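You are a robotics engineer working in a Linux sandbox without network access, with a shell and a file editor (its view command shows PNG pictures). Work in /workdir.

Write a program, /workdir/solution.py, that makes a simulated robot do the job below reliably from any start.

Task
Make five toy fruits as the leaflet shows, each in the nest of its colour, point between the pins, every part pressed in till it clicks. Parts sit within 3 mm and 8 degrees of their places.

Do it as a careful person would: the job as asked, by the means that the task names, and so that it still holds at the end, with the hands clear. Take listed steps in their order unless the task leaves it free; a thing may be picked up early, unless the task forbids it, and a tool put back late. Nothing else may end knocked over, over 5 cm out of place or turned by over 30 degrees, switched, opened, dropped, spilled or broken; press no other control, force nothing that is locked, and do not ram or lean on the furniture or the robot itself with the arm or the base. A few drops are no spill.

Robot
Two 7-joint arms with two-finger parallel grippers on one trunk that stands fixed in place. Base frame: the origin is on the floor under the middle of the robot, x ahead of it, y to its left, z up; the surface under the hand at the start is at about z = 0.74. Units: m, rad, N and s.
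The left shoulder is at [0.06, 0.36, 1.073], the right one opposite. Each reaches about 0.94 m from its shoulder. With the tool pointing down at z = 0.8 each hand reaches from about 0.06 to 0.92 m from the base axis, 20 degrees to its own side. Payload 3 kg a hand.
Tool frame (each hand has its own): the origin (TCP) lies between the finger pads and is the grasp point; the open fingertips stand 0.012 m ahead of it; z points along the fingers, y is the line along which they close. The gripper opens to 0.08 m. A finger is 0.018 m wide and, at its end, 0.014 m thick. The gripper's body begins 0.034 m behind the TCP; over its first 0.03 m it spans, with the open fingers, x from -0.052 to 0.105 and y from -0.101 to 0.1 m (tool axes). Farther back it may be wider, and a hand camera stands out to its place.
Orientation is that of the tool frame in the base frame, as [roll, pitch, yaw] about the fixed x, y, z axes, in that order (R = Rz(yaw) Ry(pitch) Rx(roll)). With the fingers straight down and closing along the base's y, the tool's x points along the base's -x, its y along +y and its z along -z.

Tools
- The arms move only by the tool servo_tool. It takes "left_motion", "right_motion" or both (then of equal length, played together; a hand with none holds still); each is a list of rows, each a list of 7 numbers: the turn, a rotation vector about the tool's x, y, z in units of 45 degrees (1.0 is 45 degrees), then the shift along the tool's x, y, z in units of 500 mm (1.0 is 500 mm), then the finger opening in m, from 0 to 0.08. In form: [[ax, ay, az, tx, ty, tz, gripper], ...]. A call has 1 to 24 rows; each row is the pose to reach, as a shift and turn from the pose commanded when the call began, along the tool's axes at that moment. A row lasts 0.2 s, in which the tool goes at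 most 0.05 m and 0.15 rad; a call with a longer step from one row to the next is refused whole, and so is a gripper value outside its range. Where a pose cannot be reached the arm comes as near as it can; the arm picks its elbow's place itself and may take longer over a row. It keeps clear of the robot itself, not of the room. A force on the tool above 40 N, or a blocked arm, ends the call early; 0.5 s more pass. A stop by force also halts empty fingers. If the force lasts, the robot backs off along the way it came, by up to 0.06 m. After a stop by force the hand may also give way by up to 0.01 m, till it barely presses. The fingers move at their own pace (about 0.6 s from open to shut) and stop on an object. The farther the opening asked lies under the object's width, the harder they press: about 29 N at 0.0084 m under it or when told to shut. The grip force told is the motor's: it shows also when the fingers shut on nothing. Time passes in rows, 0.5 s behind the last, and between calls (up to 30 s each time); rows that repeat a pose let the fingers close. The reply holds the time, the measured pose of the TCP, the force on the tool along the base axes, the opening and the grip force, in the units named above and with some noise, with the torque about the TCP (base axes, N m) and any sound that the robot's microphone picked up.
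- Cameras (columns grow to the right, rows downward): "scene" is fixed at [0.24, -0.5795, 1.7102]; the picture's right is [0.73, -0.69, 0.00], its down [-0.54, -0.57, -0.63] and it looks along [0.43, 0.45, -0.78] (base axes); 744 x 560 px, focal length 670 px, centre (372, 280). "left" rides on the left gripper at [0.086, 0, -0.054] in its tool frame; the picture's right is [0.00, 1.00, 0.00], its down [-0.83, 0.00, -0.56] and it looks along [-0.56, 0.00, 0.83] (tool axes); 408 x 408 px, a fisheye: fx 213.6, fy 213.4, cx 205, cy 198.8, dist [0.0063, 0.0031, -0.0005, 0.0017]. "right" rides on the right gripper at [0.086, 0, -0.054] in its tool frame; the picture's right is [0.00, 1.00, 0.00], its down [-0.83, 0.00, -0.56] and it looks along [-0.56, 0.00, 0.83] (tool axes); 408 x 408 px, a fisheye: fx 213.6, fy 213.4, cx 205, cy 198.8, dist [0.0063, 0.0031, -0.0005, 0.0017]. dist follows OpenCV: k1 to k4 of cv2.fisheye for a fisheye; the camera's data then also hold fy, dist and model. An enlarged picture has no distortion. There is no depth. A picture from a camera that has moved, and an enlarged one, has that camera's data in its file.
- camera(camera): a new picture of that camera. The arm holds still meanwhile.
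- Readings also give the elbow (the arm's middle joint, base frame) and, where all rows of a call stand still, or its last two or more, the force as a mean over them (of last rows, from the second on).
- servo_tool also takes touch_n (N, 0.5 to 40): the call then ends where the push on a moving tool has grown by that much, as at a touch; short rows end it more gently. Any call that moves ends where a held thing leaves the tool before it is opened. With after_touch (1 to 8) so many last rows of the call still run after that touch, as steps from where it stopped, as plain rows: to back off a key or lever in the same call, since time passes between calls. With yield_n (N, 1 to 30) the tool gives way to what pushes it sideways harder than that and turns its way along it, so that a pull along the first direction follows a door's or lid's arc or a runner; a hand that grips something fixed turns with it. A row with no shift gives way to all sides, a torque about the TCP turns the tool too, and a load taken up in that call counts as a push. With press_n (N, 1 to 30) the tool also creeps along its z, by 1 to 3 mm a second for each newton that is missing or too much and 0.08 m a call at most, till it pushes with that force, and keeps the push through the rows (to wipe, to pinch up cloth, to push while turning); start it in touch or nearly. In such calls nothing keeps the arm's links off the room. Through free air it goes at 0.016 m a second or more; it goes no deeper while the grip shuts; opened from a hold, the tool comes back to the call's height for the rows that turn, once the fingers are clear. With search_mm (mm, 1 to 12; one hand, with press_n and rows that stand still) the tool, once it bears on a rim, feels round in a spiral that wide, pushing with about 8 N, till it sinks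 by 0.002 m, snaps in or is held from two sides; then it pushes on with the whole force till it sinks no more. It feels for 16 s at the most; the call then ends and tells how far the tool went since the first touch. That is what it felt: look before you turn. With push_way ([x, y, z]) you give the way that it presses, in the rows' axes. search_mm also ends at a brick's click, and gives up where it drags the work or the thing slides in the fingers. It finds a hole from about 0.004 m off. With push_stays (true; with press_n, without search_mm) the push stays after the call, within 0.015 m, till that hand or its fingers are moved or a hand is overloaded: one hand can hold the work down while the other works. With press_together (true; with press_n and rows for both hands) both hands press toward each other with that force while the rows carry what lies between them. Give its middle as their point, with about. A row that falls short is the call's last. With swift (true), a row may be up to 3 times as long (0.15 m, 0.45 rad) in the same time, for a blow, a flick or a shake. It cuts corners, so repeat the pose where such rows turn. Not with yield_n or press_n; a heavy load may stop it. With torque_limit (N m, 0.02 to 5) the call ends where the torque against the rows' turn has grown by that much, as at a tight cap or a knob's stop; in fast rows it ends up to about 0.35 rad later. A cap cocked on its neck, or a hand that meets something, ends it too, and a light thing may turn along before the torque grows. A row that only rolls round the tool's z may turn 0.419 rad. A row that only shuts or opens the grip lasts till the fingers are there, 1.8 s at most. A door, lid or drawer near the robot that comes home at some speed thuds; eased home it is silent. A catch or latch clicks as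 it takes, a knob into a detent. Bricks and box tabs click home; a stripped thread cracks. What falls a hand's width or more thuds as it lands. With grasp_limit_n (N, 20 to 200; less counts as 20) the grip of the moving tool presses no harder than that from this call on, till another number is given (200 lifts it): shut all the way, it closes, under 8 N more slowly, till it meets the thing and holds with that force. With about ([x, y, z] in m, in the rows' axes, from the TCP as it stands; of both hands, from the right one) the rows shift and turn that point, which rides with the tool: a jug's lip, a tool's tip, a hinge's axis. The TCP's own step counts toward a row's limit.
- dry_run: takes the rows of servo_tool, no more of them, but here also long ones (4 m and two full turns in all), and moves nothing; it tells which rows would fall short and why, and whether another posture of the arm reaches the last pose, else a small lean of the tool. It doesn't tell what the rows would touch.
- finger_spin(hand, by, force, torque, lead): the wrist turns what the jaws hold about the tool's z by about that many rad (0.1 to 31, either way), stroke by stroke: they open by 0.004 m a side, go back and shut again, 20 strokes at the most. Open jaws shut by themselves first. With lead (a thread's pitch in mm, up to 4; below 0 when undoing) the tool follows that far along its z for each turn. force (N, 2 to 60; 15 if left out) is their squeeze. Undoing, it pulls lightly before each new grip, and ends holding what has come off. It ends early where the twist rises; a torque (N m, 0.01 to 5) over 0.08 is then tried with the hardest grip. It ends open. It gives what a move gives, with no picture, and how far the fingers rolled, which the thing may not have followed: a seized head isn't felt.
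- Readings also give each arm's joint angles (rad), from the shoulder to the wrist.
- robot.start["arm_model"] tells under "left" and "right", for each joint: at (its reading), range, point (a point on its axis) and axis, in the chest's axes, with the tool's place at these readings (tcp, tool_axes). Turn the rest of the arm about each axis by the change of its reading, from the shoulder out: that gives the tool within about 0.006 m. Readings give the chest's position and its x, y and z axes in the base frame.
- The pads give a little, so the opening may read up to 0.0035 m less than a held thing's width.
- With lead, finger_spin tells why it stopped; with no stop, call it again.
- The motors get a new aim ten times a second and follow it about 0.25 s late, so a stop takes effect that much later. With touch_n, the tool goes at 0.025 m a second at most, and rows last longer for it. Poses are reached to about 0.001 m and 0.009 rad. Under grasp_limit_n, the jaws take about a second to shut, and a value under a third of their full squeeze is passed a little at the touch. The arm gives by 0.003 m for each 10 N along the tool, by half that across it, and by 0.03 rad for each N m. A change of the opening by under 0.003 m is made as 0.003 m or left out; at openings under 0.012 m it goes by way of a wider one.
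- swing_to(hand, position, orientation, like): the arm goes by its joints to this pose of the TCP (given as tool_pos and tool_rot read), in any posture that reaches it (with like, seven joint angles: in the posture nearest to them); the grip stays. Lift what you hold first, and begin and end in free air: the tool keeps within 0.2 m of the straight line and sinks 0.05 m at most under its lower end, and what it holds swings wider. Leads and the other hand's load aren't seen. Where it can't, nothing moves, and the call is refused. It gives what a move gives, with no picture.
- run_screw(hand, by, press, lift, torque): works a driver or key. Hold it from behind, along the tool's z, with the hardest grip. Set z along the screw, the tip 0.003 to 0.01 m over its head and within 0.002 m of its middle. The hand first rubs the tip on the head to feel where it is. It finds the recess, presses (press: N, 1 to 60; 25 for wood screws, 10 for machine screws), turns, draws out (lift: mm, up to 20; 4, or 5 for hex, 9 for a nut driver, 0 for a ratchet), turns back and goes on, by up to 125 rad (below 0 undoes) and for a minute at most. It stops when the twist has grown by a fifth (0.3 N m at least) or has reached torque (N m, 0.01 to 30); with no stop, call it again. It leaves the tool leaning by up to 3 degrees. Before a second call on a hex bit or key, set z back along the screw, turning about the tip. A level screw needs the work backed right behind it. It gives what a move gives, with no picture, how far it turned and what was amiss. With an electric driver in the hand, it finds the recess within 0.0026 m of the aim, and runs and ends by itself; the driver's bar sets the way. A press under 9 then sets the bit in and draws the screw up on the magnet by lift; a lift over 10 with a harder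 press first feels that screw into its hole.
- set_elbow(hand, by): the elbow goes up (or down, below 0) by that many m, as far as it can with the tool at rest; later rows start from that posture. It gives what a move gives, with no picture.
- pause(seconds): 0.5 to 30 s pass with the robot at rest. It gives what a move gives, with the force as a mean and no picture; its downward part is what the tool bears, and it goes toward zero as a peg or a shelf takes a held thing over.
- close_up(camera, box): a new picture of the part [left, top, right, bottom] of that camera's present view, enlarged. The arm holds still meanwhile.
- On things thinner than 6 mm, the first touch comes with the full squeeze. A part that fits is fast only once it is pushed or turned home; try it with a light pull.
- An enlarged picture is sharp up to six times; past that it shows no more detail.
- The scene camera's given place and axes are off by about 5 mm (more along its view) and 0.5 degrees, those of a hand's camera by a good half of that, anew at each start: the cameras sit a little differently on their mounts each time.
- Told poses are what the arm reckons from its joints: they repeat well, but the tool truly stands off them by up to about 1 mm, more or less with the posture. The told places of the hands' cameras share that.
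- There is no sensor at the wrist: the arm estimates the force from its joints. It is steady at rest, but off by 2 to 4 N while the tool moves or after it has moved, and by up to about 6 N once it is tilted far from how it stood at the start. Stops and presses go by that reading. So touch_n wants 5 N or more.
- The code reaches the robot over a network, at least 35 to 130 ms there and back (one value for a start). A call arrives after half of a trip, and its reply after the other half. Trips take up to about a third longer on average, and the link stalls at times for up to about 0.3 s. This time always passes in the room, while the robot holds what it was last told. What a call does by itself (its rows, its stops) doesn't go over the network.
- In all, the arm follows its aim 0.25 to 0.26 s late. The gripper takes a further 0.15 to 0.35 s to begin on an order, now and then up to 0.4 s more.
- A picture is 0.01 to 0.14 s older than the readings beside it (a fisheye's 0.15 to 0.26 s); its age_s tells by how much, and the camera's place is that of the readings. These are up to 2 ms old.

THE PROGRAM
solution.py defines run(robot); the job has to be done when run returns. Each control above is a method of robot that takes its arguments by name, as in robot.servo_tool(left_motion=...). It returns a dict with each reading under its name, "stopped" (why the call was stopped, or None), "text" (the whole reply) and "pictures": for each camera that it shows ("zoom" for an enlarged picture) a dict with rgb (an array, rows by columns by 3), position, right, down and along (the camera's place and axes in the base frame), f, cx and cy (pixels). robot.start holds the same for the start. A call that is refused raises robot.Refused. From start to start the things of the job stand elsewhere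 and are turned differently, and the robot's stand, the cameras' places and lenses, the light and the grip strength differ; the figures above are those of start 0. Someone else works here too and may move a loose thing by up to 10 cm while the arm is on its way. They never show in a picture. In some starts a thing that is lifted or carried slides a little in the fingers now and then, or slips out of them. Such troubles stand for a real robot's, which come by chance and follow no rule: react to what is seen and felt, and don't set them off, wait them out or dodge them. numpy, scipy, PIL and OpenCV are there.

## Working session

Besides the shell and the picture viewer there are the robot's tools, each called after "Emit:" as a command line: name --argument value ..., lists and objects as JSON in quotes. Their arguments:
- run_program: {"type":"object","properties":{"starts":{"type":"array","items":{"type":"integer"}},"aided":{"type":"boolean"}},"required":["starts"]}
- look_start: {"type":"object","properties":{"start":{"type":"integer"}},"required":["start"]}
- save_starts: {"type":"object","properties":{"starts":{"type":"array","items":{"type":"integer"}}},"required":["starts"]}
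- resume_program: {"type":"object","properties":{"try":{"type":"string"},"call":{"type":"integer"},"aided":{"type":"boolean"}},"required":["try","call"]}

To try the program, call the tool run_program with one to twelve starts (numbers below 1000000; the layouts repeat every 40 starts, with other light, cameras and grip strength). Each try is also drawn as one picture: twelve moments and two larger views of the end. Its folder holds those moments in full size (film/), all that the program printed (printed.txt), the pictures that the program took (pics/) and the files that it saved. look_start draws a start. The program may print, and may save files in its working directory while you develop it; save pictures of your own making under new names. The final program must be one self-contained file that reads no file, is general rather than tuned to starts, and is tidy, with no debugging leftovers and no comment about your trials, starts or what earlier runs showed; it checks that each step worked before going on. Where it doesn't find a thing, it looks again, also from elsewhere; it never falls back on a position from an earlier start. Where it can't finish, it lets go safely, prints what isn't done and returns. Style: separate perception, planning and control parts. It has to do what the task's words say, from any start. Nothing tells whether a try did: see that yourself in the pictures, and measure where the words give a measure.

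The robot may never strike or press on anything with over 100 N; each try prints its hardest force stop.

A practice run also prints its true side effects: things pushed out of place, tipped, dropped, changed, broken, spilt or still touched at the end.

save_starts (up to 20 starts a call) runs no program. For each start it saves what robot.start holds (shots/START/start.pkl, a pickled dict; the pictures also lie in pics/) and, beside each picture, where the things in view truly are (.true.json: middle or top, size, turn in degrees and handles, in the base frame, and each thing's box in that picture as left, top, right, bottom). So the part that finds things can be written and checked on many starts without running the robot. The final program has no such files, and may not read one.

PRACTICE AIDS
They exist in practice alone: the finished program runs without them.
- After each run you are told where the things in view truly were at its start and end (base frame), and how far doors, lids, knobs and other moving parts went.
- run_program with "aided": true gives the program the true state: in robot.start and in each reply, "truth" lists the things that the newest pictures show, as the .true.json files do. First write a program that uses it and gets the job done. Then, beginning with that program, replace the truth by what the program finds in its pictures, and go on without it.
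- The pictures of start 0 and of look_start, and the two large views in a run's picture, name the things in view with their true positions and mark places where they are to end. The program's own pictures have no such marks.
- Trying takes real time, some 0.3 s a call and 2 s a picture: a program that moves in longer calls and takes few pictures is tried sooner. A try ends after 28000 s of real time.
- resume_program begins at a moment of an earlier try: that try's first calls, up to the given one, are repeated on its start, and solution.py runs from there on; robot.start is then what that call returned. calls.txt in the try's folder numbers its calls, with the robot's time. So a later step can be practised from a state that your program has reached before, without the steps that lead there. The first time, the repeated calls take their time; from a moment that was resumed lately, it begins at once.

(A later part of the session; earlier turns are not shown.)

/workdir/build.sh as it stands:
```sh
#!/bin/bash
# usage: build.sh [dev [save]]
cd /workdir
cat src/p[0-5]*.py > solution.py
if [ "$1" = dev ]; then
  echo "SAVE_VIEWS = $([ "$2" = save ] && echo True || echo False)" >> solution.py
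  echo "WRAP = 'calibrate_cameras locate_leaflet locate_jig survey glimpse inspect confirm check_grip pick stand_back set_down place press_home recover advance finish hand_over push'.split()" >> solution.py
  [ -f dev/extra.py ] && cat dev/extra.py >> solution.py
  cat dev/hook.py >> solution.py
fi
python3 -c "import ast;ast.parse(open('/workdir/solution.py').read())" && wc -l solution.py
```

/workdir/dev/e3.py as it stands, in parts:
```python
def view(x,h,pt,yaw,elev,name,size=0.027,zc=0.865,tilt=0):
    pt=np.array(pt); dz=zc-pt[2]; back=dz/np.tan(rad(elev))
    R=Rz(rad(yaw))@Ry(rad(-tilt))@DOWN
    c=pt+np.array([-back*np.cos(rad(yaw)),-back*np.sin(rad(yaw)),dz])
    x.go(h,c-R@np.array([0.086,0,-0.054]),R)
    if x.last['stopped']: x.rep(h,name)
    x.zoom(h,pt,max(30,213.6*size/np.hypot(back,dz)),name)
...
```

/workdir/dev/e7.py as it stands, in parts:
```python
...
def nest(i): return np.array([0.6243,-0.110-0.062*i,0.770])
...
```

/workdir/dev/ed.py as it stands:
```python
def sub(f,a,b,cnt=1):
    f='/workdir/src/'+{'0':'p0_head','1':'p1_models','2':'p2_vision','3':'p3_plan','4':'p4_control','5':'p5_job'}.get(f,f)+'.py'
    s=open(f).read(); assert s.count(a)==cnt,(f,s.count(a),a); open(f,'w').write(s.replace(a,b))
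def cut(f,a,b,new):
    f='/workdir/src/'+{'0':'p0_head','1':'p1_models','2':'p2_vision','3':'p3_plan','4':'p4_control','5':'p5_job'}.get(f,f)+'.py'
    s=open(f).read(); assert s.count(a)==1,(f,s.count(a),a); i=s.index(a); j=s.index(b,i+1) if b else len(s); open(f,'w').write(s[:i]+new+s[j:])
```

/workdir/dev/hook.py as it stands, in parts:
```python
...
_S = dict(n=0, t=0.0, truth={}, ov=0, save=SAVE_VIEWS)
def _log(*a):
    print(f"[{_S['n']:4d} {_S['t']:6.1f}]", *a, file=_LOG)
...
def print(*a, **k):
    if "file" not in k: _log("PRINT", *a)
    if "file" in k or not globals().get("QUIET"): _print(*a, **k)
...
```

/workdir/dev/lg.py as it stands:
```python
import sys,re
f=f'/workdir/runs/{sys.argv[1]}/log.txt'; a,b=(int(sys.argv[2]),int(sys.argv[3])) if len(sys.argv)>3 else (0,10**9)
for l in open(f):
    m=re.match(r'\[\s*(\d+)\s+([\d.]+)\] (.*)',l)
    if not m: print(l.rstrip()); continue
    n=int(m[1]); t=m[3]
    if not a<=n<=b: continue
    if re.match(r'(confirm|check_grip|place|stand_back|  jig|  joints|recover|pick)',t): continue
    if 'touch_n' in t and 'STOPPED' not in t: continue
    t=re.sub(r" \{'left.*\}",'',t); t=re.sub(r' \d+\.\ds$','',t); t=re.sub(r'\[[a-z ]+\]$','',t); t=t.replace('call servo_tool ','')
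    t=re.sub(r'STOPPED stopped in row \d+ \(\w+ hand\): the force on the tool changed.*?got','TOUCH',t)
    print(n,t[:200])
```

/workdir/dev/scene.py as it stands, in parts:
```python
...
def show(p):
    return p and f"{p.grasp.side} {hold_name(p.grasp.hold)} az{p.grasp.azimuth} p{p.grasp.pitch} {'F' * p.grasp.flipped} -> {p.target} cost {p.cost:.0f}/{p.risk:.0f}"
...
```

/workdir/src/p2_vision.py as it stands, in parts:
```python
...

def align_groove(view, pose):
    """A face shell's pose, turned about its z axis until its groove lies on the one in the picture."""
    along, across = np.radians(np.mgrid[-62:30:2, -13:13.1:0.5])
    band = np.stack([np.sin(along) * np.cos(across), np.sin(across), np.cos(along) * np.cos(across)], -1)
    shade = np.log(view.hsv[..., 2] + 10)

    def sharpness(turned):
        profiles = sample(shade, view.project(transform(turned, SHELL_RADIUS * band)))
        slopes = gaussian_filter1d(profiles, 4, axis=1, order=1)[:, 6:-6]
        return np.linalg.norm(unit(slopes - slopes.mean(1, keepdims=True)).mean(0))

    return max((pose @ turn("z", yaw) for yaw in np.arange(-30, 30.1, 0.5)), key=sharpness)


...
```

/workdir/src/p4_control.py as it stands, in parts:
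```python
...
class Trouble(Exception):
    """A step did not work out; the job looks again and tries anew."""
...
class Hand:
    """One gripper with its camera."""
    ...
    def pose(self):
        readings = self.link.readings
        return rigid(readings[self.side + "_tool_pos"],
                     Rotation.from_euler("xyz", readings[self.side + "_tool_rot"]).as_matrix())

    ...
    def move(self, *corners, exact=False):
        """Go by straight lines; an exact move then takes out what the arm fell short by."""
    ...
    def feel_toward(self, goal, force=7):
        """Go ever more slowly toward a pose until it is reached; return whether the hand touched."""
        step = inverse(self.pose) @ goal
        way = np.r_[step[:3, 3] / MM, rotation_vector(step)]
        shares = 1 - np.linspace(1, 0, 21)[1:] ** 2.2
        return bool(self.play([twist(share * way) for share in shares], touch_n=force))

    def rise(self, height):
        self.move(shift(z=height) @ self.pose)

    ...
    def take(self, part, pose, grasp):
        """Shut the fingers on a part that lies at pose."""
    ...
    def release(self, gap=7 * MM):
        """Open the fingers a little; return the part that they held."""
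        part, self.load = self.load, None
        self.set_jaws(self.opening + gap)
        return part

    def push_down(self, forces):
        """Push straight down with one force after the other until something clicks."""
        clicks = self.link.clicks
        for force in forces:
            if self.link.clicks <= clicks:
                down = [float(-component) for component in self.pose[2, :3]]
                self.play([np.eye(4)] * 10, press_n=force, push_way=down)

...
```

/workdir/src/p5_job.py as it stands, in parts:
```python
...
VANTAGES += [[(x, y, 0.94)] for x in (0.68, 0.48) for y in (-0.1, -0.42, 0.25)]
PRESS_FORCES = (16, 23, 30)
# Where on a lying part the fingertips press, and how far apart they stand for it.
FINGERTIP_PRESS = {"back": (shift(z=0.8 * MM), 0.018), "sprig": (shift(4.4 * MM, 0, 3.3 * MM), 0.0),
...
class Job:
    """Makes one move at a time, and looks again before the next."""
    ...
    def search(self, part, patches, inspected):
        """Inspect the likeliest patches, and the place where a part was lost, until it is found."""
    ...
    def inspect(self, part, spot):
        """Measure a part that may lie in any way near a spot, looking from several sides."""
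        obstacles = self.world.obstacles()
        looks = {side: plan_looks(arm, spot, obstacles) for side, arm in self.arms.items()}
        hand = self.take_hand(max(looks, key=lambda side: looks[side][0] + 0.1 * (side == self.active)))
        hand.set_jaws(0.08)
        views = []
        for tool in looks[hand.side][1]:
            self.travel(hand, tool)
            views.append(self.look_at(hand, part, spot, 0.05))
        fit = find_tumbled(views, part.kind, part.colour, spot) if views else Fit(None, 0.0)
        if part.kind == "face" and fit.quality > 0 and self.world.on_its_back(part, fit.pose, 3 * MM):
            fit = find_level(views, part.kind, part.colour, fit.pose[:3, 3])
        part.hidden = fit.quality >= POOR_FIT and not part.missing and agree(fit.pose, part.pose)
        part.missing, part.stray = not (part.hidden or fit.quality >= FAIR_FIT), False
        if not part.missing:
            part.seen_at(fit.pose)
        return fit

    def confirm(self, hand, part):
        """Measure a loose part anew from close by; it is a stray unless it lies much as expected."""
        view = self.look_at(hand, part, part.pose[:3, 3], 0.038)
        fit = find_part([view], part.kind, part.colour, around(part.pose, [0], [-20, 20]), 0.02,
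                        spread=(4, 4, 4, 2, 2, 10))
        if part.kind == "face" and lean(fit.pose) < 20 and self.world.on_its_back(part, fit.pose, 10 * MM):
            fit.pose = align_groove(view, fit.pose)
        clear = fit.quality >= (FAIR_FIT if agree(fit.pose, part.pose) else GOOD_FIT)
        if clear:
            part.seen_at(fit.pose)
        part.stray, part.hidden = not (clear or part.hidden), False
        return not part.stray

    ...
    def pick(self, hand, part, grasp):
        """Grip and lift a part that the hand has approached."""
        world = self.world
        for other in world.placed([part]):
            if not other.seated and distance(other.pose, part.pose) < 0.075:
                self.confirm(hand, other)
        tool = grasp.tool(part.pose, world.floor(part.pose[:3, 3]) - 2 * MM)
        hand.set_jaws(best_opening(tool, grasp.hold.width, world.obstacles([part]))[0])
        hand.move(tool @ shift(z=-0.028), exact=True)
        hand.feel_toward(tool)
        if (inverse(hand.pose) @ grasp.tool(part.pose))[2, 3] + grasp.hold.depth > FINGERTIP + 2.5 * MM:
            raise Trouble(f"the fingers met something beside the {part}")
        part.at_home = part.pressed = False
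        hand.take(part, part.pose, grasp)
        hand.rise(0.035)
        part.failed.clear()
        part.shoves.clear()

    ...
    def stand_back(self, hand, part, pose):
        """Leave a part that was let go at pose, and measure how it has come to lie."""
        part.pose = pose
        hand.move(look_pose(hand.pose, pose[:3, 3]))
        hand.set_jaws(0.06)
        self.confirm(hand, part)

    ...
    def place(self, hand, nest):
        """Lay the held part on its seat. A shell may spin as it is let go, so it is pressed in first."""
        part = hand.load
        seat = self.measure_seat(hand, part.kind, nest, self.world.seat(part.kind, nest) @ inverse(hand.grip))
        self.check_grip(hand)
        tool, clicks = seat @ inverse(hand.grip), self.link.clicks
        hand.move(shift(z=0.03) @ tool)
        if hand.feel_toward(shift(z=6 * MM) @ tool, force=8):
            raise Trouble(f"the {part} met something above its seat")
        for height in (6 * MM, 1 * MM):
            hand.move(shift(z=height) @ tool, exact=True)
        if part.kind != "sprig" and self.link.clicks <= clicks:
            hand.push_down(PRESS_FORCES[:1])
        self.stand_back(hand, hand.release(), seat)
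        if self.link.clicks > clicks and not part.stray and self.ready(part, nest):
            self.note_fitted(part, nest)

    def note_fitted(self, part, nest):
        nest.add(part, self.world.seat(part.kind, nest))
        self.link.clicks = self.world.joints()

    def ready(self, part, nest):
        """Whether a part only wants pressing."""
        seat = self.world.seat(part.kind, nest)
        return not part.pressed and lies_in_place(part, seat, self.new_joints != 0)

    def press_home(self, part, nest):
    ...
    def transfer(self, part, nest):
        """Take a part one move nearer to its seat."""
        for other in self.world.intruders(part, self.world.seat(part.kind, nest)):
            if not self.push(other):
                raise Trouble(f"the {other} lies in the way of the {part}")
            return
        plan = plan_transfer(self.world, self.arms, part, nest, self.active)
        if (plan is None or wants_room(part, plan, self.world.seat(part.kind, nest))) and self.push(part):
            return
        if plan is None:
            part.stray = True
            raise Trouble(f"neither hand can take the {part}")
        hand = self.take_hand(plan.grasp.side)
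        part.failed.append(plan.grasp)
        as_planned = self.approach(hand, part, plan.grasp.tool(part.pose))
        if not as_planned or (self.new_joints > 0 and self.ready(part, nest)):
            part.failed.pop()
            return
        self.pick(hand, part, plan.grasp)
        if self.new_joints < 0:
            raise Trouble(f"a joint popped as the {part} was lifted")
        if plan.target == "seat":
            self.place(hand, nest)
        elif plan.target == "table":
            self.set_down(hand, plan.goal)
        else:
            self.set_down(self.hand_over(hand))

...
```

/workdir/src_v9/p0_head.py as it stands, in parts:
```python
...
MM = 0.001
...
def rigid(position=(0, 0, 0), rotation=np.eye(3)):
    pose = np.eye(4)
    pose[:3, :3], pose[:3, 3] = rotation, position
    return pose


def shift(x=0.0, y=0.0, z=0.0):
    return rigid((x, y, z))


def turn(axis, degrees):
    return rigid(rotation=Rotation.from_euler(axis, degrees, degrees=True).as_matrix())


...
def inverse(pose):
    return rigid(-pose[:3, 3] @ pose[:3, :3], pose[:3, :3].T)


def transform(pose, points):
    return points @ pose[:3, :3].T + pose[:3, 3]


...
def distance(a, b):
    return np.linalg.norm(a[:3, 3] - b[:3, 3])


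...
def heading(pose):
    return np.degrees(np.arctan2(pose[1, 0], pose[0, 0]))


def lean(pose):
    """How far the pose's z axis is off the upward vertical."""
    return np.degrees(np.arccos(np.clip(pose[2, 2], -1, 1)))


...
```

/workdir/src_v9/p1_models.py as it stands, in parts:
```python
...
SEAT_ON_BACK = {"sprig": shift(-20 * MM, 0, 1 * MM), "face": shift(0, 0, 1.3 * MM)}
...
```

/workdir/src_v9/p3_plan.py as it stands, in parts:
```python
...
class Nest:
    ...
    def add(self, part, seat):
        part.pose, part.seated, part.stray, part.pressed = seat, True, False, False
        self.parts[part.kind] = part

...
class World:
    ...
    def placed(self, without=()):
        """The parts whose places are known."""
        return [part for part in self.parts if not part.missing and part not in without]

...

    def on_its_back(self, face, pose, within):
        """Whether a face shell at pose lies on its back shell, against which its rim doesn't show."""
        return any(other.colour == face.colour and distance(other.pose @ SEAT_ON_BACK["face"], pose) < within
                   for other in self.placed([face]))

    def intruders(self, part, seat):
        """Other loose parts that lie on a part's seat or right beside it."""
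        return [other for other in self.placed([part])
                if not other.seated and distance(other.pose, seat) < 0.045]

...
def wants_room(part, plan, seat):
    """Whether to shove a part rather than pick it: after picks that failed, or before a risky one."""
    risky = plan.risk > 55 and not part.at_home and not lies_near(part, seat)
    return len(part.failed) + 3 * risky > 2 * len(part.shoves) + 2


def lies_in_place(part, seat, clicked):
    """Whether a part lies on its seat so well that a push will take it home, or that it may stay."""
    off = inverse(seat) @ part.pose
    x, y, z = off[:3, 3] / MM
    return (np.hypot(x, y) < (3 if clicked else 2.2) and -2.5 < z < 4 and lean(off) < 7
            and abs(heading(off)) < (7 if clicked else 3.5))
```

View /tmp/m.png

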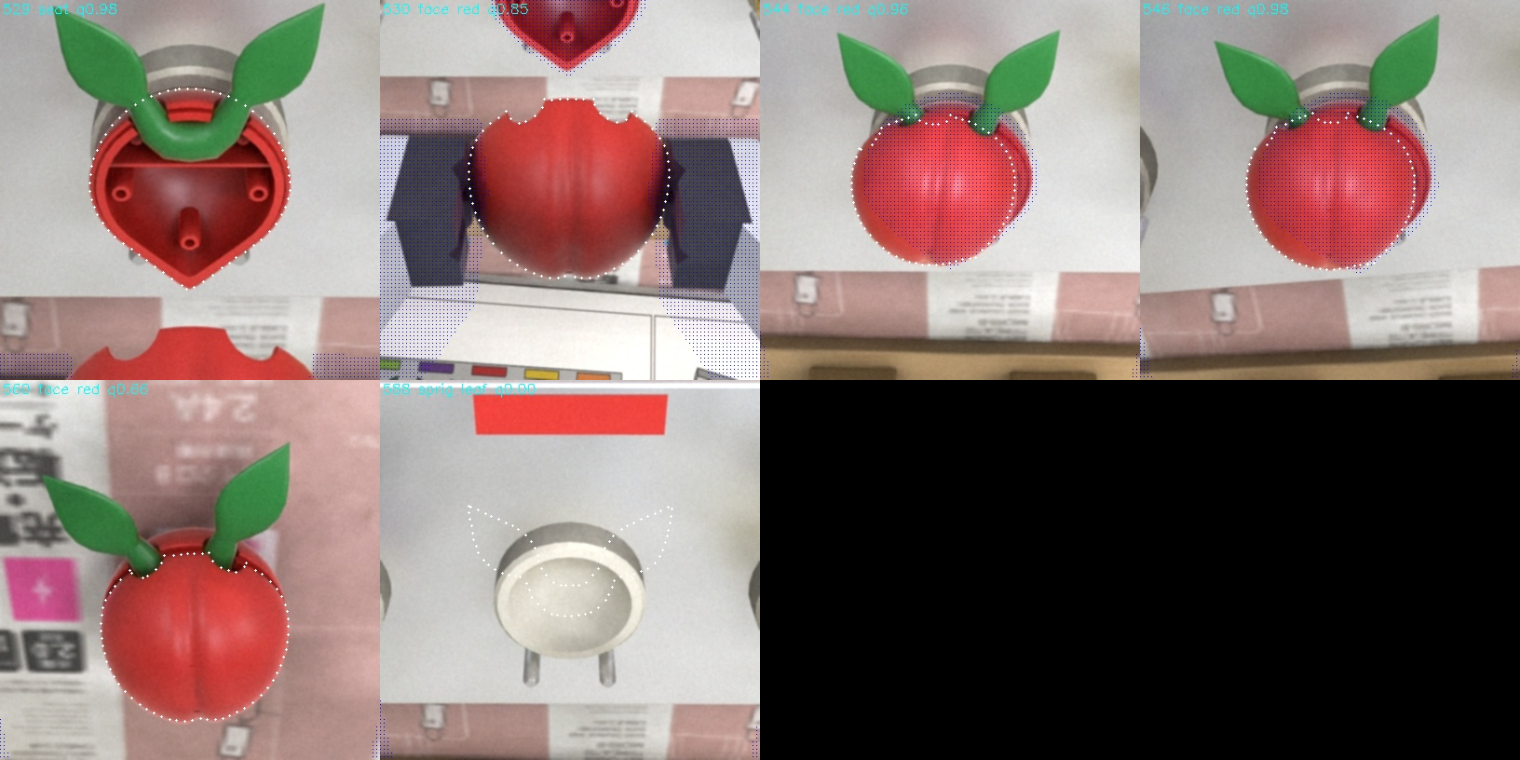

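```bash
cd /workdir; cat dev/plc.py; cat > dev/fs.py <<'EOF'
import re,sys,glob,numpy as np
for run in sys.argv[1:]:
    rows=[]
    for f in sorted(glob.glob(f'/workdir/runs/{run}_start*/log.txt')):
        L=open(f).read().splitlines(); cur=None
        for l in L:
            if re.search(r'\] place ',l): cur=dict(f=f[14:-8],snap=0,pop=0)
            if cur is None: continue
            m=re.search(r'  seat \w+ q\S+ .*-> \(([-\d.]+),([-\d.]+),([-\d.]+)\) h([-\d.]+)',l)
            if m: cur['seat']=np.array(m.groups(),float)
            if 'stand_back' in l: cur['sb']=1
            if 'sb' not in cur:
                cur['snap']+=('heard: snap' in l); cur['pop']+=('pop' in l)
                if 'press_n' in l: cur['open']=float(l.split()[-1])
                if ' slide ' in l: cur['open0']=float(l.split()[-1])
            if 'Trouble' in l: cur=None; continue
            m=re.search(r'\[ *(\d+).*groove .*-> \(([-\d.]+),([-\d.]+),([-\d.]+)\) h([-\d.]+)',l)
            if m and 'sb' in cur and 'seat' in cur:
                cur['n']=m.group(1); cur['d']=np.array(m.groups()[1:],float)-cur['seat']; rows.append(cur); cur=None
            elif 'advance' in l: cur=None
    D=np.array([r['d'] for r in rows]); sn=np.array([r['snap']>r['pop'] for r in rows])
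    print(run,len(rows),'snapped',sn.sum(),'z snapped',D[sn,2].mean().round(1) if sn.any() else '',D[sn,2].std().round(1) if sn.any() else '','z loose',D[~sn,2].mean().round(1),D[~sn,2].std().round(1))
    for r in rows:
        if np.hypot(*r['d'][:2])>1.8 or abs(r['d'][3])>3.4 or r['pop'] or r['d'][2]<0: print('   ',r['f'],r['n'],r['d'].round(1),'snap',r['snap'],'pop',r['pop'],r.get('open0'),r.get('open'))
EOF
python3 dev/fs.py 066 067 080 081 082 083 084 2>&1 | cut -c1-150
```

```text
"""placements: heading after release relative to the held heading"""
import re,glob,sys,collections
import numpy as np
R=collections.defaultdict(list)
for f in sorted(sum((glob.glob(f'/workdir/runs/{p}*/log.txt') for p in sys.argv[1:]),[])):
    L=open(f).read().splitlines(); per=collections.defaultdict(list)
    for i,l in enumerate(L):
        if '] place ' not in l: continue
        j=i+1
        while j<len(L) and '] advance' not in L[j]: j+=1
        seg='\n'.join(L[i:j])
        if 'Trouble' in seg or 'stand_back' not in seg: continue
        m=re.search(r'stand_back.*?find1 (\w+) (\w+) q([\d.]+) \(([-\d.]+),([-\d.]+),([-\d.]+)\) h([-\d.]+) l([-\d.]+)',seg,re.S)
        g=re.findall(r'groove .* -> .* h([-\d.]+)',seg)
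        if not m: continue
        h=float(g[-1]) if g else float(m[7])
        R[m[1]].append(h); per[m[1]].append(f"{h:.0f}{'s' if 'snap' in seg else ''}")
    print(f.split('/')[-2],*(f"{k}: "+' '.join(v)+' |' for k,v in per.items()))
for k,v in R.items():
    v=np.abs(v); print(k,len(v),'med',np.median(v),'>3.5',np.mean(v>3.5).round(2),'>5',np.mean(v>5).round(2),'>8',np.mean(v>8).round(2))
066 66 snapped 1 z snapped 0.7 0.0 z loose 2.1 0.4
    066_start121 610 [-0.5 -0.6  2.1  4.1] snap 0 pop 0 0.0328 None
    066_start121 667 [ 0.1 -0.2  2.   4.4] snap 0 pop 0 0.0328 None
    066_start122 661 [-0.7  0.1  2.5  4.1] snap 0 pop 0 0.0328 None
    066_start123 615 [-0.9 -0.1  2.5  4.1] snap 0 pop 0 0.0326 None
    066_start124 582 [-0.5  0.4  2.1 -4.9] snap 0 pop 0 0.0328 None
    066_start130 755 [-0.2  0.2  1.7 -3.5] snap 0 pop 0 0.0328 None
067 64 snapped 0 z snapped   z loose 2.1 0.5
    067_start133 741 [-0.3  0.   2.3  6. ] snap 0 pop 0 0.0323 None
    067_start134 190 [-0.4 -0.1  2.5  5.4] snap 0 pop 0 0.033 None
    067_start135 722 [ 0.4 -0.2  2.3 -3.8] snap 0 pop 0 0.0329 None
    067_start138 887 [ 0.1  0.1  2.2 -3.8] snap 0 pop 0 0.033 None
    067_start160 634 [-1.1  0.9 -0.6 -0.6] snap 0 pop 0 0.0322 None
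    067_start160 736 [ 0.  -0.1  1.9  5.9] snap 0 pop 0 0.0328 None
    067_start163 726 [ 0.   0.3  1.8 -5.2] snap 0 pop 0 0.0328 None
    067_start167 723 [ 0.9  0.1  1.7 -3.4] snap 0 pop 0 0.0328 None
080 69 snapped 0 z snapped   z loose 2.1 0.3
    080_start135 182 [ 0.   0.2  2.7 -3.6] snap 0 pop 0 0.0329 None
    080_start135 756 [-0.4 -0.3  2.1 -6.2] snap 0 pop 0 0.0329 None
    080_start138 899 [-0.1 -0.2  1.8  6.7] snap 0 pop 0 0.0325 None
    080_start138 923 [-0.3  0.4  2.3  7.6] snap 0 pop 0 0.033 None
    080_start210 816 [ 0.   0.5  2.2 -3.4] snap 0 pop 0 0.0329 None
    080_start211 536 [-1.2 -0.1  1.8  8.3] snap 0 pop 0 0.033 None
    080_start211 592 [-0.4  0.5  2.5 -3.9] snap 0 pop 0 0.033 None
    080_start212 608 [-0.5  0.5  2.2 -5.3] snap 0 pop 0 0.033 None
    080_start218 802 [-0.4 -0.4  2.5 -3.7] snap 0 pop 0 0.0327 None
    080_start219 575 [-1.  -0.1  2.6 -4.2] snap 0 pop 0 0.0328 None
Traceback (most recent call last):
  File "/workdir/dev/fs.py", line 22, in <module>
    print(run,len(rows),'snapped',sn.sum(),'z snapped',D[sn,2].mean().round(1) if sn.any() else '',D[sn,2].std().round(1) if sn.any() else '','z loose
                                                                                                                                                      
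TypeError: ufunc 'invert' not supported for the input types, and the inputs could not be safely coerced to any supported types according to the castin
```

```bash
cd /workdir; python3 dev/fs.py 082 083 084 2>&1 | cut -c1-150; python3 dev/lg.py 084_start138 178 212 | cut -c1-170 | head -32
```

```text
082 35 snapped 20 z snapped 0.8 0.3 z loose 2.3 0.3
    082_start166 530 [-0.1  0.1  2.7  0.9] snap 1 pop 1 0.0327 0.0327
083 60 snapped 45 z snapped 0.9 0.4 z loose 2.3 0.3
084 61 snapped 45 z snapped 1.0 0.3 z loose 2.0 0.8
    084_start324 544 [ 1.2 -3.6 -1.1 -7. ] snap 0 pop 0 0.0331 0.0324
    084_start327 465 [-0.3  0.   2.6  3.7] snap 0 pop 0 0.0328 0.0328
    084_start331 557 [ 0.4  0.   0.4 -3.5] snap 1 pop 0 0.0328 0.0328
181    {'press_n': 16}  ['heard: snap'] [-1.8, 4.7, 16.3] [0.6247, 0.0278, 0.7768] 0.033
186   find1 back yellow q0.96 (624.7,28.2,770.4) h0.6 l0.2 
186 advance back red
186 PLAN red back shell at (531.9,180.5,759.6) h104.0 l1.1: right DEEP_HOLD az0 p0  -> seat cost 6 risk 2
191   find1 back red q0.92 (531.0,180.7,760.0) h104.8 l0.1 
192   find1 back green q0.82 (558.3,237.1,758.8) h-25.0 l1.0 
199   grip d[-0.   0.   6.2] r[ -0.3 179.7   0.5] 0.033
203   find1 back red q0.96 (580.2,-35.0,812.8) h-0.3 l0.3 
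203   find1 back red q0.95 (580.2,-35.0,812.8) h-0.4 l0.3 
203   held q0.96 d[ 0.9 -0.  -0.5] r[-0.  0. -0.]
203   slide d[ 0.9 -0.  -0.5] r[-0.  0. -0.] 0.033
212    {'press_n': 16}  ['heard: snap'] [-4.4, 0.9, 16.3] [0.623, -0.0334, 0.7767] 0.0328
```

```bash
cd /workdir; cat > dev/e20.py <<'EOF'
from ed import *
sub('2','''def align_groove(view, pose):''','''def raised(view, pose, height):
    """A pose moved along the line of sight until it is no lower than a height."""
    sight = view.pose[:3, 3] - pose[:3, 3]
    return rigid(sight * max(0, height - pose[2, 3]) / sight[2]) @ pose


def align_groove(view, pose):''')
cut('3','''    def on_its_back(self''','''    def intruders(''','''    def back_under(self, part, pose, within):
        """The back shell on which a face shell at pose lies, if any; against it the rim doesn't show."""
        return next((other for other in self.placed([part])
                     if part.kind == "face" and other.colour == part.colour
                     and distance(other.pose @ SEAT_ON_BACK["face"], pose) < within), None)

''')
sub('5','''        if part.kind == "face" and fit.quality > 0 and self.world.on_its_back(part, fit.pose, 3 * MM):
''','''        if fit.quality > 0 and self.world.back_under(part, fit.pose, 3 * MM):
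''')
sub('5','''        if part.kind == "face" and lean(fit.pose) < 20 and self.world.on_its_back(part, fit.pose, 10 * MM):
            fit.pose = align_groove(view, fit.pose)
''','''        back = self.world.back_under(part, fit.pose, 10 * MM)
        if back and lean(fit.pose) < 20:
            fit.pose = align_groove(view, raised(view, fit.pose, back.pose[2, 3] + 1.9 * MM))
''')
sub('3','''    return (np.hypot(x, y) < (3 if clicked else 2.2) and -2.5 < z < 4 and lean(off) < 7
            and abs(heading(off)) < (7 if clicked else 3.5))''','''    most_shift, most_turn = (3, 5.5 if part.kind == "back" else 7) if clicked else (2.2, 3.5)
    return np.hypot(x, y) < most_shift and -2.5 < z < 4 and lean(off) < 7 and abs(heading(off)) < most_turn''')
sub('5','''        hand.take(part, part.pose, grasp)
        hand.rise(0.035)
''','''        hand.take(part, part.pose, grasp)
        hand.rise(LIFT)
''')
sub('5','''            self.note_fitted(part, nest)
        hand.rise(0.035)
''','''            self.note_fitted(part, nest)
        hand.rise(LIFT)
''')
sub('5','''PRESS_FORCES = (16, 23, 30)
''','''LIFT = 0.035
PRESS_FORCES = (16, 23, 30)
''')
sub('5','''    def note_fitted(self''','''    def put_back(self, hand, seat):
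        """The fingers have pulled the back shell out along with the part on it: press both in again."""
        aside = transform(inverse(hand.pose), seat[:3, 3])[1]
        hand.move(hand.pose @ shift(y=aside), exact=True)
        hand.feel_toward(shift(z=-LIFT) @ hand.pose)
        hand.push_down(PRESS_FORCES)
        self.stand_back(hand, hand.release(), seat)

    def note_fitted(self''')
sub('5','''        for other in self.world.intruders(part, self.world.seat(part.kind, nest)):
''','''        seat = self.world.seat(part.kind, nest)
        for other in self.world.intruders(part, seat):
''')
sub('5','''wants_room(part, plan, self.world.seat(part.kind, nest)))''','''wants_room(part, plan, seat))''')
sub('5','''            raise Trouble(f"a joint popped as the {part} was lifted")
        if plan.target == "seat":''','''            if distance(part.pose, seat) > 0.012:
                raise Trouble(f"a joint popped as the {part} was lifted")
            self.put_back(hand, seat)
        elif plan.target == "seat":''')
EOF
cd dev && python3 e20.py; cd ..
sed -i "s/hand_over push'/hand_over push put_back'/" build.sh
cat > dev/x_unit.py <<'EOF'

# harness: first placement of each back is turned by 7 deg; first placement of each face is 4 mm aside and unpressed;
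# for DEEP colours the first re-pick goes 3 mm too deep
QUIET = True
DEEP = ("orange", "red", "green")
_done = set()
_ms = Job.measure_seat
def _measure_seat(self, hand, kind, nest, tool):
    seat = _ms(self, hand, kind, nest, tool)
    if (kind, nest.colour) not in _done:
        _done.add((kind, nest.colour))
        s = 1 if len(_done) % 2 else -1
        if kind == "back" and nest.colour in ("orange", "yellow", "purple"):
            _log("HARNESS turn"); return seat @ turn("z", 7 * s)
        if kind == "face":
            _log("HARNESS aside"); _S['nopress'] = True; return seat @ shift(0, 3.8 * s * MM, 1.2 * MM) @ turn("z", 6 * s)
    return seat
Job.measure_seat = _measure_seat
_pd = Hand.push_down
def _push_down(self, forces):
    if _S.pop('nopress', False): return
    _pd(self, forces)
Hand.push_down = _push_down
_pk0 = Job.pick
def _pick(self, hand, part, grasp):
    if part.kind == "face" and part.pose[2, 3] > 0.766 and part.colour in DEEP and ("deep", part.colour) not in _done:
        _done.add(("deep", part.colour)); _log("HARNESS deep"); part.pose = shift(z=-3 * MM) @ part.pose
    _pk0(self, hand, part, grasp)
Job.pick = _pick
EOF
cp dev/x_unit.py dev/extra.py; ./build.sh dev; awk 'length>110{print FILENAME": "FNR}' src/*.py
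```

```text
2178 solution.py
```

Emit:
run_program --starts '[324,328,329,330]' --aided true

```text
start 324: the program ran to its end; ended at 1262 s after 779 calls; force stops 0; side effects: none; picture: runs/085_start324/film.png
truly, at the start (base frame, m): orange back shell middle [0.645, 0.177, 0.752], turned -78.0 degrees; dark leaf sprig middle [0.783, -0.041, 0.758], turned -88.0 degrees; orange face shell middle [0.621, -0.379, 0.768], turned -134.0 degrees; yellow back shell middle [0.747, 0.086, 0.752], turned -118.0 degrees; dark leaf sprig middle [0.782, -0.101, 0.758], turned -99.0 degrees; yellow face shell middle [0.668, -0.43, 0.768], turned -79.0 degrees; red back shell middle [0.636, 0.117, 0.752], turned -33.0 degrees; dark leaf sprig middle [0.78, -0.164, 0.758], turned -90.0 degrees; red face shell middle [0.564, -0.35, 0.768], turned -104.0 degrees; purple back shell middle [0.75, 0.151, 0.752], turned 57.0 degrees; dark leaf sprig middle [0.778, -0.227, 0.758], turned -84.0 degrees; purple face shell middle [0.547, -0.416, 0.768], turned -164.0 degrees; green back shell middle [0.694, 0.129, 0.752], turned -163.0 degrees; dark leaf sprig middle [0.776, -0.288, 0.758], turned -95.0 degrees; green face shell middle [0.607, -0.441, 0.768], turned -99.0 degrees; sprig rest middle [0.78, -0.164, 0.748], turned -92.0 degrees
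truly, at the end (base frame, m): orange back shell middle [0.678, -0.01, 0.762], turned -90.0 degrees; dark leaf sprig middle [0.655, -0.01, 0.771], turned -89.0 degrees; orange face shell middle [0.678, -0.01, 0.78], turned -90.0 degrees; yellow back shell middle [0.678, -0.072, 0.762], turned -90.0 degrees; dark leaf sprig middle [0.655, -0.072, 0.771], turned -93.0 degrees; yellow face shell middle [0.678, -0.072, 0.78], turned -90.0 degrees; red back shell middle [0.678, -0.134, 0.762], turned -90.0 degrees; dark leaf sprig middle [0.655, -0.134, 0.771], turned -91.0 degrees; red face shell middle [0.678, -0.134, 0.78], turned -89.0 degrees; purple back shell middle [0.678, -0.196, 0.762], turned -90.0 degrees; dark leaf sprig middle [0.655, -0.196, 0.771], turned -90.0 degrees; purple face shell middle [0.678, -0.196, 0.78], turned -90.0 degrees; green back shell middle [0.678, -0.258, 0.762], turned -90.0 degrees; dark leaf sprig middle [0.654, -0.258, 0.771], turned -91.0 degrees; green face shell middle [0.678, -0.258, 0.78], turned -90.0 degrees; peg board middle [0.605, -0.404, 0.756], turned -114.0 degrees
calls 779 time 1261.6 elbow -0.4018 301

start 328: the program ran to its end; ended at 4871 s after 3576 calls; force stops 0; side effects: none; picture: runs/085_start328/film.png
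truly, at the start (base frame, m): orange back shell middle [0.578, 0.181, 0.752], turned -52.0 degrees; dark leaf sprig middle [0.747, -0.056, 0.758], turned -86.0 degrees; orange face shell middle [0.655, -0.436, 0.768], turned -122.0 degrees; yellow back shell middle [0.71, 0.144, 0.752], turned -92.0 degrees; dark leaf sprig middle [0.748, -0.116, 0.758], turned -97.0 degrees; yellow face shell middle [0.711, -0.476, 0.768], turned -67.0 degrees; red back shell middle [0.596, 0.123, 0.752], turned -7.0 degrees; dark leaf sprig middle [0.748, -0.18, 0.758], turned -88.0 degrees; red face shell middle [0.593, -0.419, 0.768], turned -92.0 degrees; purple back shell middle [0.684, 0.204, 0.752], turned 83.0 degrees; dark leaf sprig middle [0.749, -0.242, 0.758], turned -82.0 degrees; purple face shell middle [0.589, -0.486, 0.768], turned -152.0 degrees; green back shell middle [0.643, 0.159, 0.752], turned -137.0 degrees; dark leaf sprig middle [0.749, -0.303, 0.758], turned -93.0 degrees; green face shell middle [0.653, -0.499, 0.768], turned -87.0 degrees; peg board middle [0.644, -0.463, 0.756], turned -102.0 degrees
truly, at the end (base frame, m): orange back shell middle [0.438, -0.027, 0.751], turned -84.0 degrees; dark leaf sprig middle [0.413, -0.03, 0.749], turned -83.0 degrees; orange face shell middle [0.431, -0.025, 0.766], turned -83.0 degrees; yellow back shell middle [0.628, -0.072, 0.762], turned -90.0 degrees; dark leaf sprig middle [0.605, -0.072, 0.771], turned -90.0 degrees; yellow face shell middle [0.628, -0.072, 0.78], turned -91.0 degrees; red back shell middle [0.628, -0.134, 0.762], turned -90.0 degrees; dark leaf sprig middle [0.605, -0.134, 0.771], turned -90.0 degrees; red face shell middle [0.628, -0.134, 0.78], turned -93.0 degrees; purple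 back shell middle [0.628, -0.196, 0.762], turned -91.0 degrees; dark leaf sprig middle [0.605, -0.196, 0.771], turned -90.0 degrees; purple face shell middle [0.628, -0.196, 0.78], turned -90.0 degrees; green back shell middle [0.628, -0.258, 0.762], turned -90.0 degrees; dark leaf sprig middle [0.605, -0.258, 0.771], turned -90.0 degrees; green face shell middle [0.628, -0.258, 0.78], turned -90.0 degrees; peg board middle [0.644, -0.463, 0.756], turned -102.0 degrees
calls 3576 time 4871.3 elbow -0.54 3198

start 329: the program ran to its end; ended at 1354 s after 899 calls; force stops 0; side effects: none; picture: runs/085_start329/film.png
truly, at the start (base frame, m): orange back shell middle [0.587, 0.171, 0.752], turned -32.0 degrees; dark leaf sprig middle [0.864, -0.053, 0.758], turned -86.0 degrees; orange face shell middle [0.706, -0.389, 0.768], turned -106.0 degrees; yellow back shell middle [0.724, 0.182, 0.752], turned -72.0 degrees; dark leaf sprig middle [0.864, -0.113, 0.758], turned -97.0 degrees; yellow face shell middle [0.771, -0.412, 0.768], turned -51.0 degrees; red back shell middle [0.624, 0.123, 0.752], turned 13.0 degrees; dark leaf sprig middle [0.864, -0.176, 0.758], turned -88.0 degrees; red face shell middle [0.642, -0.39, 0.768], turned -76.0 degrees; purple back shell middle [0.679, 0.228, 0.752], turned 103.0 degrees; dark leaf sprig middle [0.864, -0.239, 0.758], turned -82.0 degrees; purple face shell middle [0.658, -0.456, 0.768], turned -136.0 degrees; green back shell middle [0.656, 0.173, 0.752], turned -117.0 degrees; dark leaf sprig middle [0.864, -0.3, 0.758], turned -93.0 degrees; green face shell middle [0.723, -0.45, 0.768], turned -71.0 degrees; small steel tray middle [0.651, 0.173, 0.747], turned 33.0 degrees
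truly, at the end (base frame, m): orange back shell middle [0.728, -0.01, 0.762], turned -91.0 degrees; dark leaf sprig middle [0.705, -0.01, 0.771], turned -90.0 degrees; orange face shell middle [0.728, -0.01, 0.78], turned -91.0 degrees; yellow back shell middle [0.728, -0.072, 0.762], turned -90.0 degrees; dark leaf sprig middle [0.705, -0.072, 0.771], turned -90.0 degrees; yellow face shell middle [0.728, -0.072, 0.78], turned -90.0 degrees; red back shell middle [0.728, -0.134, 0.762], turned -90.0 degrees; dark leaf sprig middle [0.705, -0.134, 0.771], turned -89.0 degrees; red face shell middle [0.728, -0.134, 0.78], turned -89.0 degrees; purple back shell middle [0.728, -0.196, 0.762], turned -90.0 degrees; dark leaf sprig middle [0.705, -0.196, 0.771], turned -90.0 degrees; purple face shell middle [0.728, -0.196, 0.78], turned -90.0 degrees; green back shell middle [0.728, -0.258, 0.762], turned -90.0 degrees; dark leaf sprig middle [0.704, -0.258, 0.771], turned -91.0 degrees; green face shell middle [0.728, -0.258, 0.78], turned -90.0 degrees; peg board middle [0.703, -0.418, 0.756], turned -86.0 degrees
calls 899 time 1354.0 elbow -0.4081 45

start 330: the program ran to its end; ended at 1570 s after 995 calls; force stops 0; side effects: none; picture: runs/085_start330/film.png
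truly, at the start (base frame, m): orange back shell middle [0.748, 0.264, 0.752], turned -96.0 degrees; dark leaf sprig middle [0.832, 0.03, 0.758], turned -84.0 degrees; orange face shell middle [0.643, -0.371, 0.768], turned -121.0 degrees; yellow back shell middle [0.818, 0.146, 0.752], turned -136.0 degrees; dark leaf sprig middle [0.834, -0.03, 0.758], turned -95.0 degrees; yellow face shell middle [0.7, -0.41, 0.768], turned -66.0 degrees; red back shell middle [0.721, 0.21, 0.752], turned -51.0 degrees; dark leaf sprig middle [0.836, -0.093, 0.758], turned -86.0 degrees; red face shell middle [0.581, -0.355, 0.768], turned -91.0 degrees; purple back shell middle [0.84, 0.207, 0.752], turned 39.0 degrees; dark leaf sprig middle [0.838, -0.156, 0.758], turned -80.0 degrees; purple face shell middle [0.579, -0.422, 0.768], turned -151.0 degrees; green back shell middle [0.78, 0.203, 0.752], turned 179.0 degrees; dark leaf sprig middle [0.839, -0.216, 0.758], turned -91.0 degrees; green face shell middle [0.643, -0.434, 0.768], turned -86.0 degrees; small steel tray middle [0.779, 0.207, 0.747], turned -31.0 degrees
truly, at the end (base frame, m): orange back shell middle [0.728, 0.04, 0.762], turned -90.0 degrees; dark leaf sprig middle [0.705, 0.04, 0.771], turned -90.0 degrees; orange face shell middle [0.728, 0.04, 0.78], turned -90.0 degrees; yellow back shell middle [0.728, -0.022, 0.762], turned -91.0 degrees; dark leaf sprig middle [0.705, -0.022, 0.771], turned -92.0 degrees; yellow face shell middle [0.728, -0.022, 0.78], turned -91.0 degrees; red back shell middle [0.728, -0.084, 0.762], turned -90.0 degrees; dark leaf sprig middle [0.705, -0.084, 0.771], turned -93.0 degrees; red face shell middle [0.728, -0.084, 0.78], turned -92.0 degrees; purple back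 shell middle [0.728, -0.146, 0.762], turned -90.0 degrees; dark leaf sprig middle [0.705, -0.146, 0.771], turned -89.0 degrees; purple face shell middle [0.728, -0.146, 0.78], turned -90.0 degrees; green back shell middle [0.728, -0.208, 0.762], turned -90.0 degrees; dark leaf sprig middle [0.704, -0.208, 0.771], turned -90.0 degrees; green face shell middle [0.728, -0.208, 0.78], turned -90.0 degrees; peg board middle [0.632, -0.398, 0.756], turned -101.0 degrees
calls 995 time 1569.5 elbow -0.4112 99
```

```bash
cd /workdir; for s in 324 328 329 330; do echo == $s; grep -E "HARNESS deep|put_back|pop|PRINT" runs/085_start$s/log.txt | cut -c1-125 | head -14; done; n=$(grep "HARNESS deep" runs/085_start328/log.txt | head -1 | sed -E 's/^\[ *([0-9]+) .*/\1/'); python3 dev/lg.py 085_start328 $((n-3)) $((n+75)) | cut -c1-150 | head -48
```

```text
== 324
[  94  112.7]    call servo_tool {}  ['heard: pop'] [-0.8, 0.2, 0.3] [0.6736, -0.0113, 0.8104] 0.0329
[ 178  246.9] HARNESS deep
[ 185  261.0]    call servo_tool {}  ['heard: pop'] [-0.4, 1.3, 0.2] [0.6743, -0.0077, 0.8148] 0.0329
[ 185  261.0] put_back right 
[ 255  380.6]    call servo_tool {}  ['heard: pop'] [0.0, 0.1, -0.3] [0.6734, -0.0734, 0.8104] 0.0329
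[ 343  542.9]    call servo_tool {}  ['heard: pop'] [-1.4, 1.0, 0.0] [0.6766, -0.1957, 0.8116] 0.0331
[ 372  589.6] PRINT Trouble: the green back shell has shifted in the fingers
[ 583  931.8] PRINT Trouble: the right arm fell short
[ 644 1034.0] HARNESS deep
[ 651 1048.2]    call servo_tool {}  ['heard: pop'] [-0.2, 0.1, -0.5] [0.673, -0.1371, 0.8146] 0.0331
[ 651 1048.2] put_back right 
[ 753 1215.3] HARNESS deep
[ 760 1228.6]    call servo_tool {}  ['heard: pop'] [0.8, -0.4, 0.0] [0.6721, -0.2556, 0.815] 0.0329
[ 760 1228.6] put_back right 
== 328
[  98  110.7]    call servo_tool {}  ['heard: pop'] [-0.7, 0.4, -0.1] [0.625, -0.0103, 0.8128] 0.0326
[ 180  235.9] HARNESS deep
[ 185  247.1]    call servo_tool {}  ['heard: pop'] [-1.0, -1.3, -0.5] [0.6225, -0.0066, 0.8151] 0.0329
[ 188  248.5] PRINT Trouble: the orange face shell has shifted in the fingers
[ 300  383.7] PRINT Trouble: the left arm fell short
[ 311  403.0] PRINT Trouble: the left arm fell short
[ 327  433.2] PRINT Trouble: the orange face shell has shifted in the fingers
[1905 2160.3]    call servo_tool {}  ['heard: pop'] [0.3, 1.5, -1.1] [0.6257, -0.0717, 0.8117] 0.0329
[2002 2348.2]    call servo_tool {}  ['heard: pop'] [-1.8, -0.9, -2.4] [0.626, -0.195, 0.8111] 0.0326
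[2087 2480.9] PRINT Trouble: the right arm stopped in row 9 (right hand): the held thing left the tool; the commanded pose is
[2358 2906.8] HARNESS deep
[2365 2920.3]    call servo_tool {}  ['heard: pop'] [-1.3, -0.8, -0.5] [0.6229, -0.1357, 0.8154] 0.0329
[2365 2920.3] put_back right 
[2395 2969.3] PRINT Trouble: the purple face shell has shifted in the fingers
== 329
[ 102  111.2]    call servo_tool {}  ['heard: pop'] [0.3, -1.2, -1.0] [0.7247, -0.0101, 0.8116] 0.0328
[ 189  245.8] HARNESS deep
[ 194  256.1]    call servo_tool {}  ['heard: pop'] [0.3, -0.3, -1.4] [0.7251, -0.0072, 0.8148] 0.0331
[ 194  256.1] put_back right 
[ 269  382.2]    call servo_tool {}  ['heard: pop'] [0.7, 0.5, -1.7] [0.7249, -0.0729, 0.8119] 0.0329
[ 427  638.3]    call servo_tool {}  ['heard: pop'] [1.5, 0.4, -1.4] [0.7257, -0.1961, 0.8117] 0.0329
[ 724 1073.0] HARNESS deep
[ 731 1085.7]    call servo_tool {}  ['heard: pop'] [0.8, -0.2, -0.7] [0.723, -0.1376, 0.8149] 0.033
[ 731 1085.7] put_back right 
[ 764 1136.9] PRINT Trouble: the purple face shell has shifted in the fingers
[ 831 1240.9] HARNESS deep
[ 838 1253.6]    call servo_tool {}  ['heard: pop'] [1.2, 0.3, -0.7] [0.723, -0.2565, 0.8152] 0.033
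[ 841 1254.9] PRINT Trouble: the green face shell has shifted in the fingers
[ 843 1260.8] PRINT While recovering: the green face shell slipped out of the fingers
== 330
[ 114  148.2]    call servo_tool {}  ['heard: pop'] [0.5, 0.8, -0.4] [0.7245, 0.0401, 0.8118] 0.033
[ 197  288.0] HARNESS deep
[ 204  301.4]    call servo_tool {}  ['heard: pop'] [-0.2, -0.6, -1.1] [0.723, 0.0427, 0.815] 0.033
[ 204  301.4] put_back right 
[ 277  424.9]    call servo_tool {}  ['heard: pop'] [1.0, -0.4, 0.5] [0.7258, -0.0221, 0.8122] 0.033
[ 304  468.3] PRINT Trouble: the red back shell slipped out of the fingers
[ 839 1315.5] HARNESS deep
[ 945 1486.7] HARNESS deep
[ 993 1564.2] PRINT All five fruits are made.
178   find1 face orange q1.00 (624.3,-6.3,770.1) h8.2 l0.4 ERR [ 0.9  1.2 -8.9] yaw -0.8 
178   groove (622.7,-6.5,772.3) h8.2 l0.4 -> (622.7,-6.5,772.3) h9.7 l0.4 ERR [-0.8  1.2 -6.7] yaw 0.7 
178 advance face orange
178 PLAN orange face shell at (622.7,-6.5,772.3) h9.7 l0.4: right TIP_HOLD az0 p0  -> seat cost 0 risk 0
180   find1 face orange q0.98 (624.3,-6.1,770.3) h8.9 l0.6 ERR [ 0.9  1.4 -8.8] yaw -0.1 
180   groove (622.8,-6.4,772.3) h8.9 l0.6 -> (622.8,-6.4,772.3) h9.4 l0.6 ERR [-0.7  1.2 -6.7] yaw 0.4 
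180 HARNESS deep
184    {}  ['heard: snap'] [0.9, -7.5, -0.1] [0.6237, -0.0095, 0.7797] 0.0329
185    {}  ['heard: pop'] [-1.0, -1.3, -0.5] [0.6225, -0.0066, 0.8151] 0.0329
185   grip d[ 0.1  0.6 10.6] r[  -0.1 -179.9    0.3] 0.0329
187   seat orange q0.00 (624.5,-9.5,770.4) h-0.0 l0.0 -> (624.5,-9.5,770.4) h-0.0 l0.0 ERR [ -0.9   1.5 -40.6] yaw 10.0 
188   find1 face orange q0.53 (626.3,-9.0,819.6) h0.3 l0.3 ERR [ 0.9  1.  -9.4] yaw 8.3 
188   find1 face orange q0.69 (625.2,-9.1,820.1) h-8.1 l2.1 ERR [-0.3  0.4 -8.9] yaw -0.1 
188   held q0.69 d[ 0.8 -0.6  2.2] r[-1.9  0.8 -8.4]
188 PRINT Trouble: the orange face shell has shifted in the fingers
189    call pause {'seconds': 1.5}  [] [-0.8, -1.8, -1.4] [0.6245, -0.0091, 0.8284] 0.0329
189 set_down right
191    {'touch_n': 6} TOUCH [] [-0.1, 0.1, 1.3] [0.4409, 0.0159, 0.7655] 0.0329
195   find1 face orange q0.58 (430.6,16.9,758.2) h-15.8 l8.6 ERR [ 3.1 -1.  -8.3] yaw -11.8 
195 advance face orange
195 inspect orange face shell 
204   find3 face orange q0.55 (432.0,16.7,757.7) h-2.8 l37.0 ERR [ 4.2 -0.4 -7.7] yaw 1.2 
204 survey 
204 glimpse   
213   find1 face red q0.95 (590.5,-418.7,758.9) h-3.1 l1.5 ERR [ 1.1  0.1 -9.2] yaw -1.1 
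214   find1 back red q0.76 (594.7,114.4,765.7) h-71.4 l10.2 ERR [ -0.2 -12.   13.6] yaw -154.4 
215   find1 face orange q0.74 (434.0,9.0,763.0) h35.7 l28.1 ERR [ 5.9 -5.9 -4. ] yaw 39.7 
216   find1 face yellow q0.98 (708.0,-477.2,760.5) h22.1 l0.6 ERR [ 0.4  0.1 -7.6] yaw -0.9 
217   find1 back yellow q0.77 (707.5,143.8,760.6) h-1.2 l5.6 ERR [ 1.1 -0.3  8.5] yaw 0.8 
218   find1 face green q0.85 (649.9,-499.0,760.5) h1.6 l1.1 ERR [ 0.5  0.1 -7.6] yaw -1.4 
219   find1 back green q0.85 (639.0,152.8,767.3) h-50.1 l5.2 ERR [-1.7 -8.9 15.1] yaw -3.1 
220   find1 sprig leaf q0.00 (414.2,-8.9,760.0) h0.0 l0.0 ERR [ -1.4 -26.9  13. ] yaw 4.0 
221   find1 sprig leaf q0.97 (750.1,-302.8,759.1) h-2.9 l5.8 ERR [0.5 0.2 1. ] yaw 0.1 
222   find1 sprig leaf q0.97 (749.9,-242.2,758.7) h8.3 l6.0 ERR [ 0.3 -0.3  0.6] yaw 0.3 
223   find1 sprig leaf q0.85 (748.5,-116.6,759.1) h-6.7 l6.5 ERR [-0.1 -0.5  1. ] yaw 0.3 
224   find1 sprig leaf q0.95 (749.3,-179.5,758.6) h2.3 l6.1 ERR [0.7 0.5 0.5] yaw 0.3 
225   find1 face purple q0.93 (588.8,-484.9,757.6) h-62.6 l0.6 ERR [  1.4  -2.1 -10.4] yaw -0.6 
226   find1 face purple q0.34 (689.1,179.1,754.1) h-152.2 l10.7 ERR [  1.9 -26.5   1.9] yaw 34.8 
226 glimpse   
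236   find1 back red q0.92 (597.3,120.4,757.8) h82.8 l2.5 ERR [1.7 1.  5.7] yaw -0.2 
237   find1 face orange q0.81 (434.2,18.5,761.0) h-17.5 l17.1 ERR [-1.4  1.4  9.4] yaw -12.5 
238   find1 back yellow q0.89 (707.7,144.5,761.5) h-1.9 l0.2 ERR [1.3 0.4 9.5] yaw 0.1 
239   find1 sprig leaf q0.55 (416.9,18.5,748.4) h-4.9 l30.0 ERR [1.4 0.5 1.1] yaw -0.9 
240   find1 sprig leaf q0.53 (416.8,18.4,748.2) h-4.8 l30.0 ERR [1.3 0.4 0.9] yaw -0.8 
241   find1 back purple q0.78 (688.4,203.5,760.1) h173.1 l0.3 ERR [ 0.9 -0.1  8.1] yaw 0.1 
241 inspect orange face shell 
248   find3 face orange q0.55 (432.7,16.5,758.2) h-5.7 l28.9 ERR [ 4.9 -0.8 -7.1] yaw -1.7 
248 survey 
```

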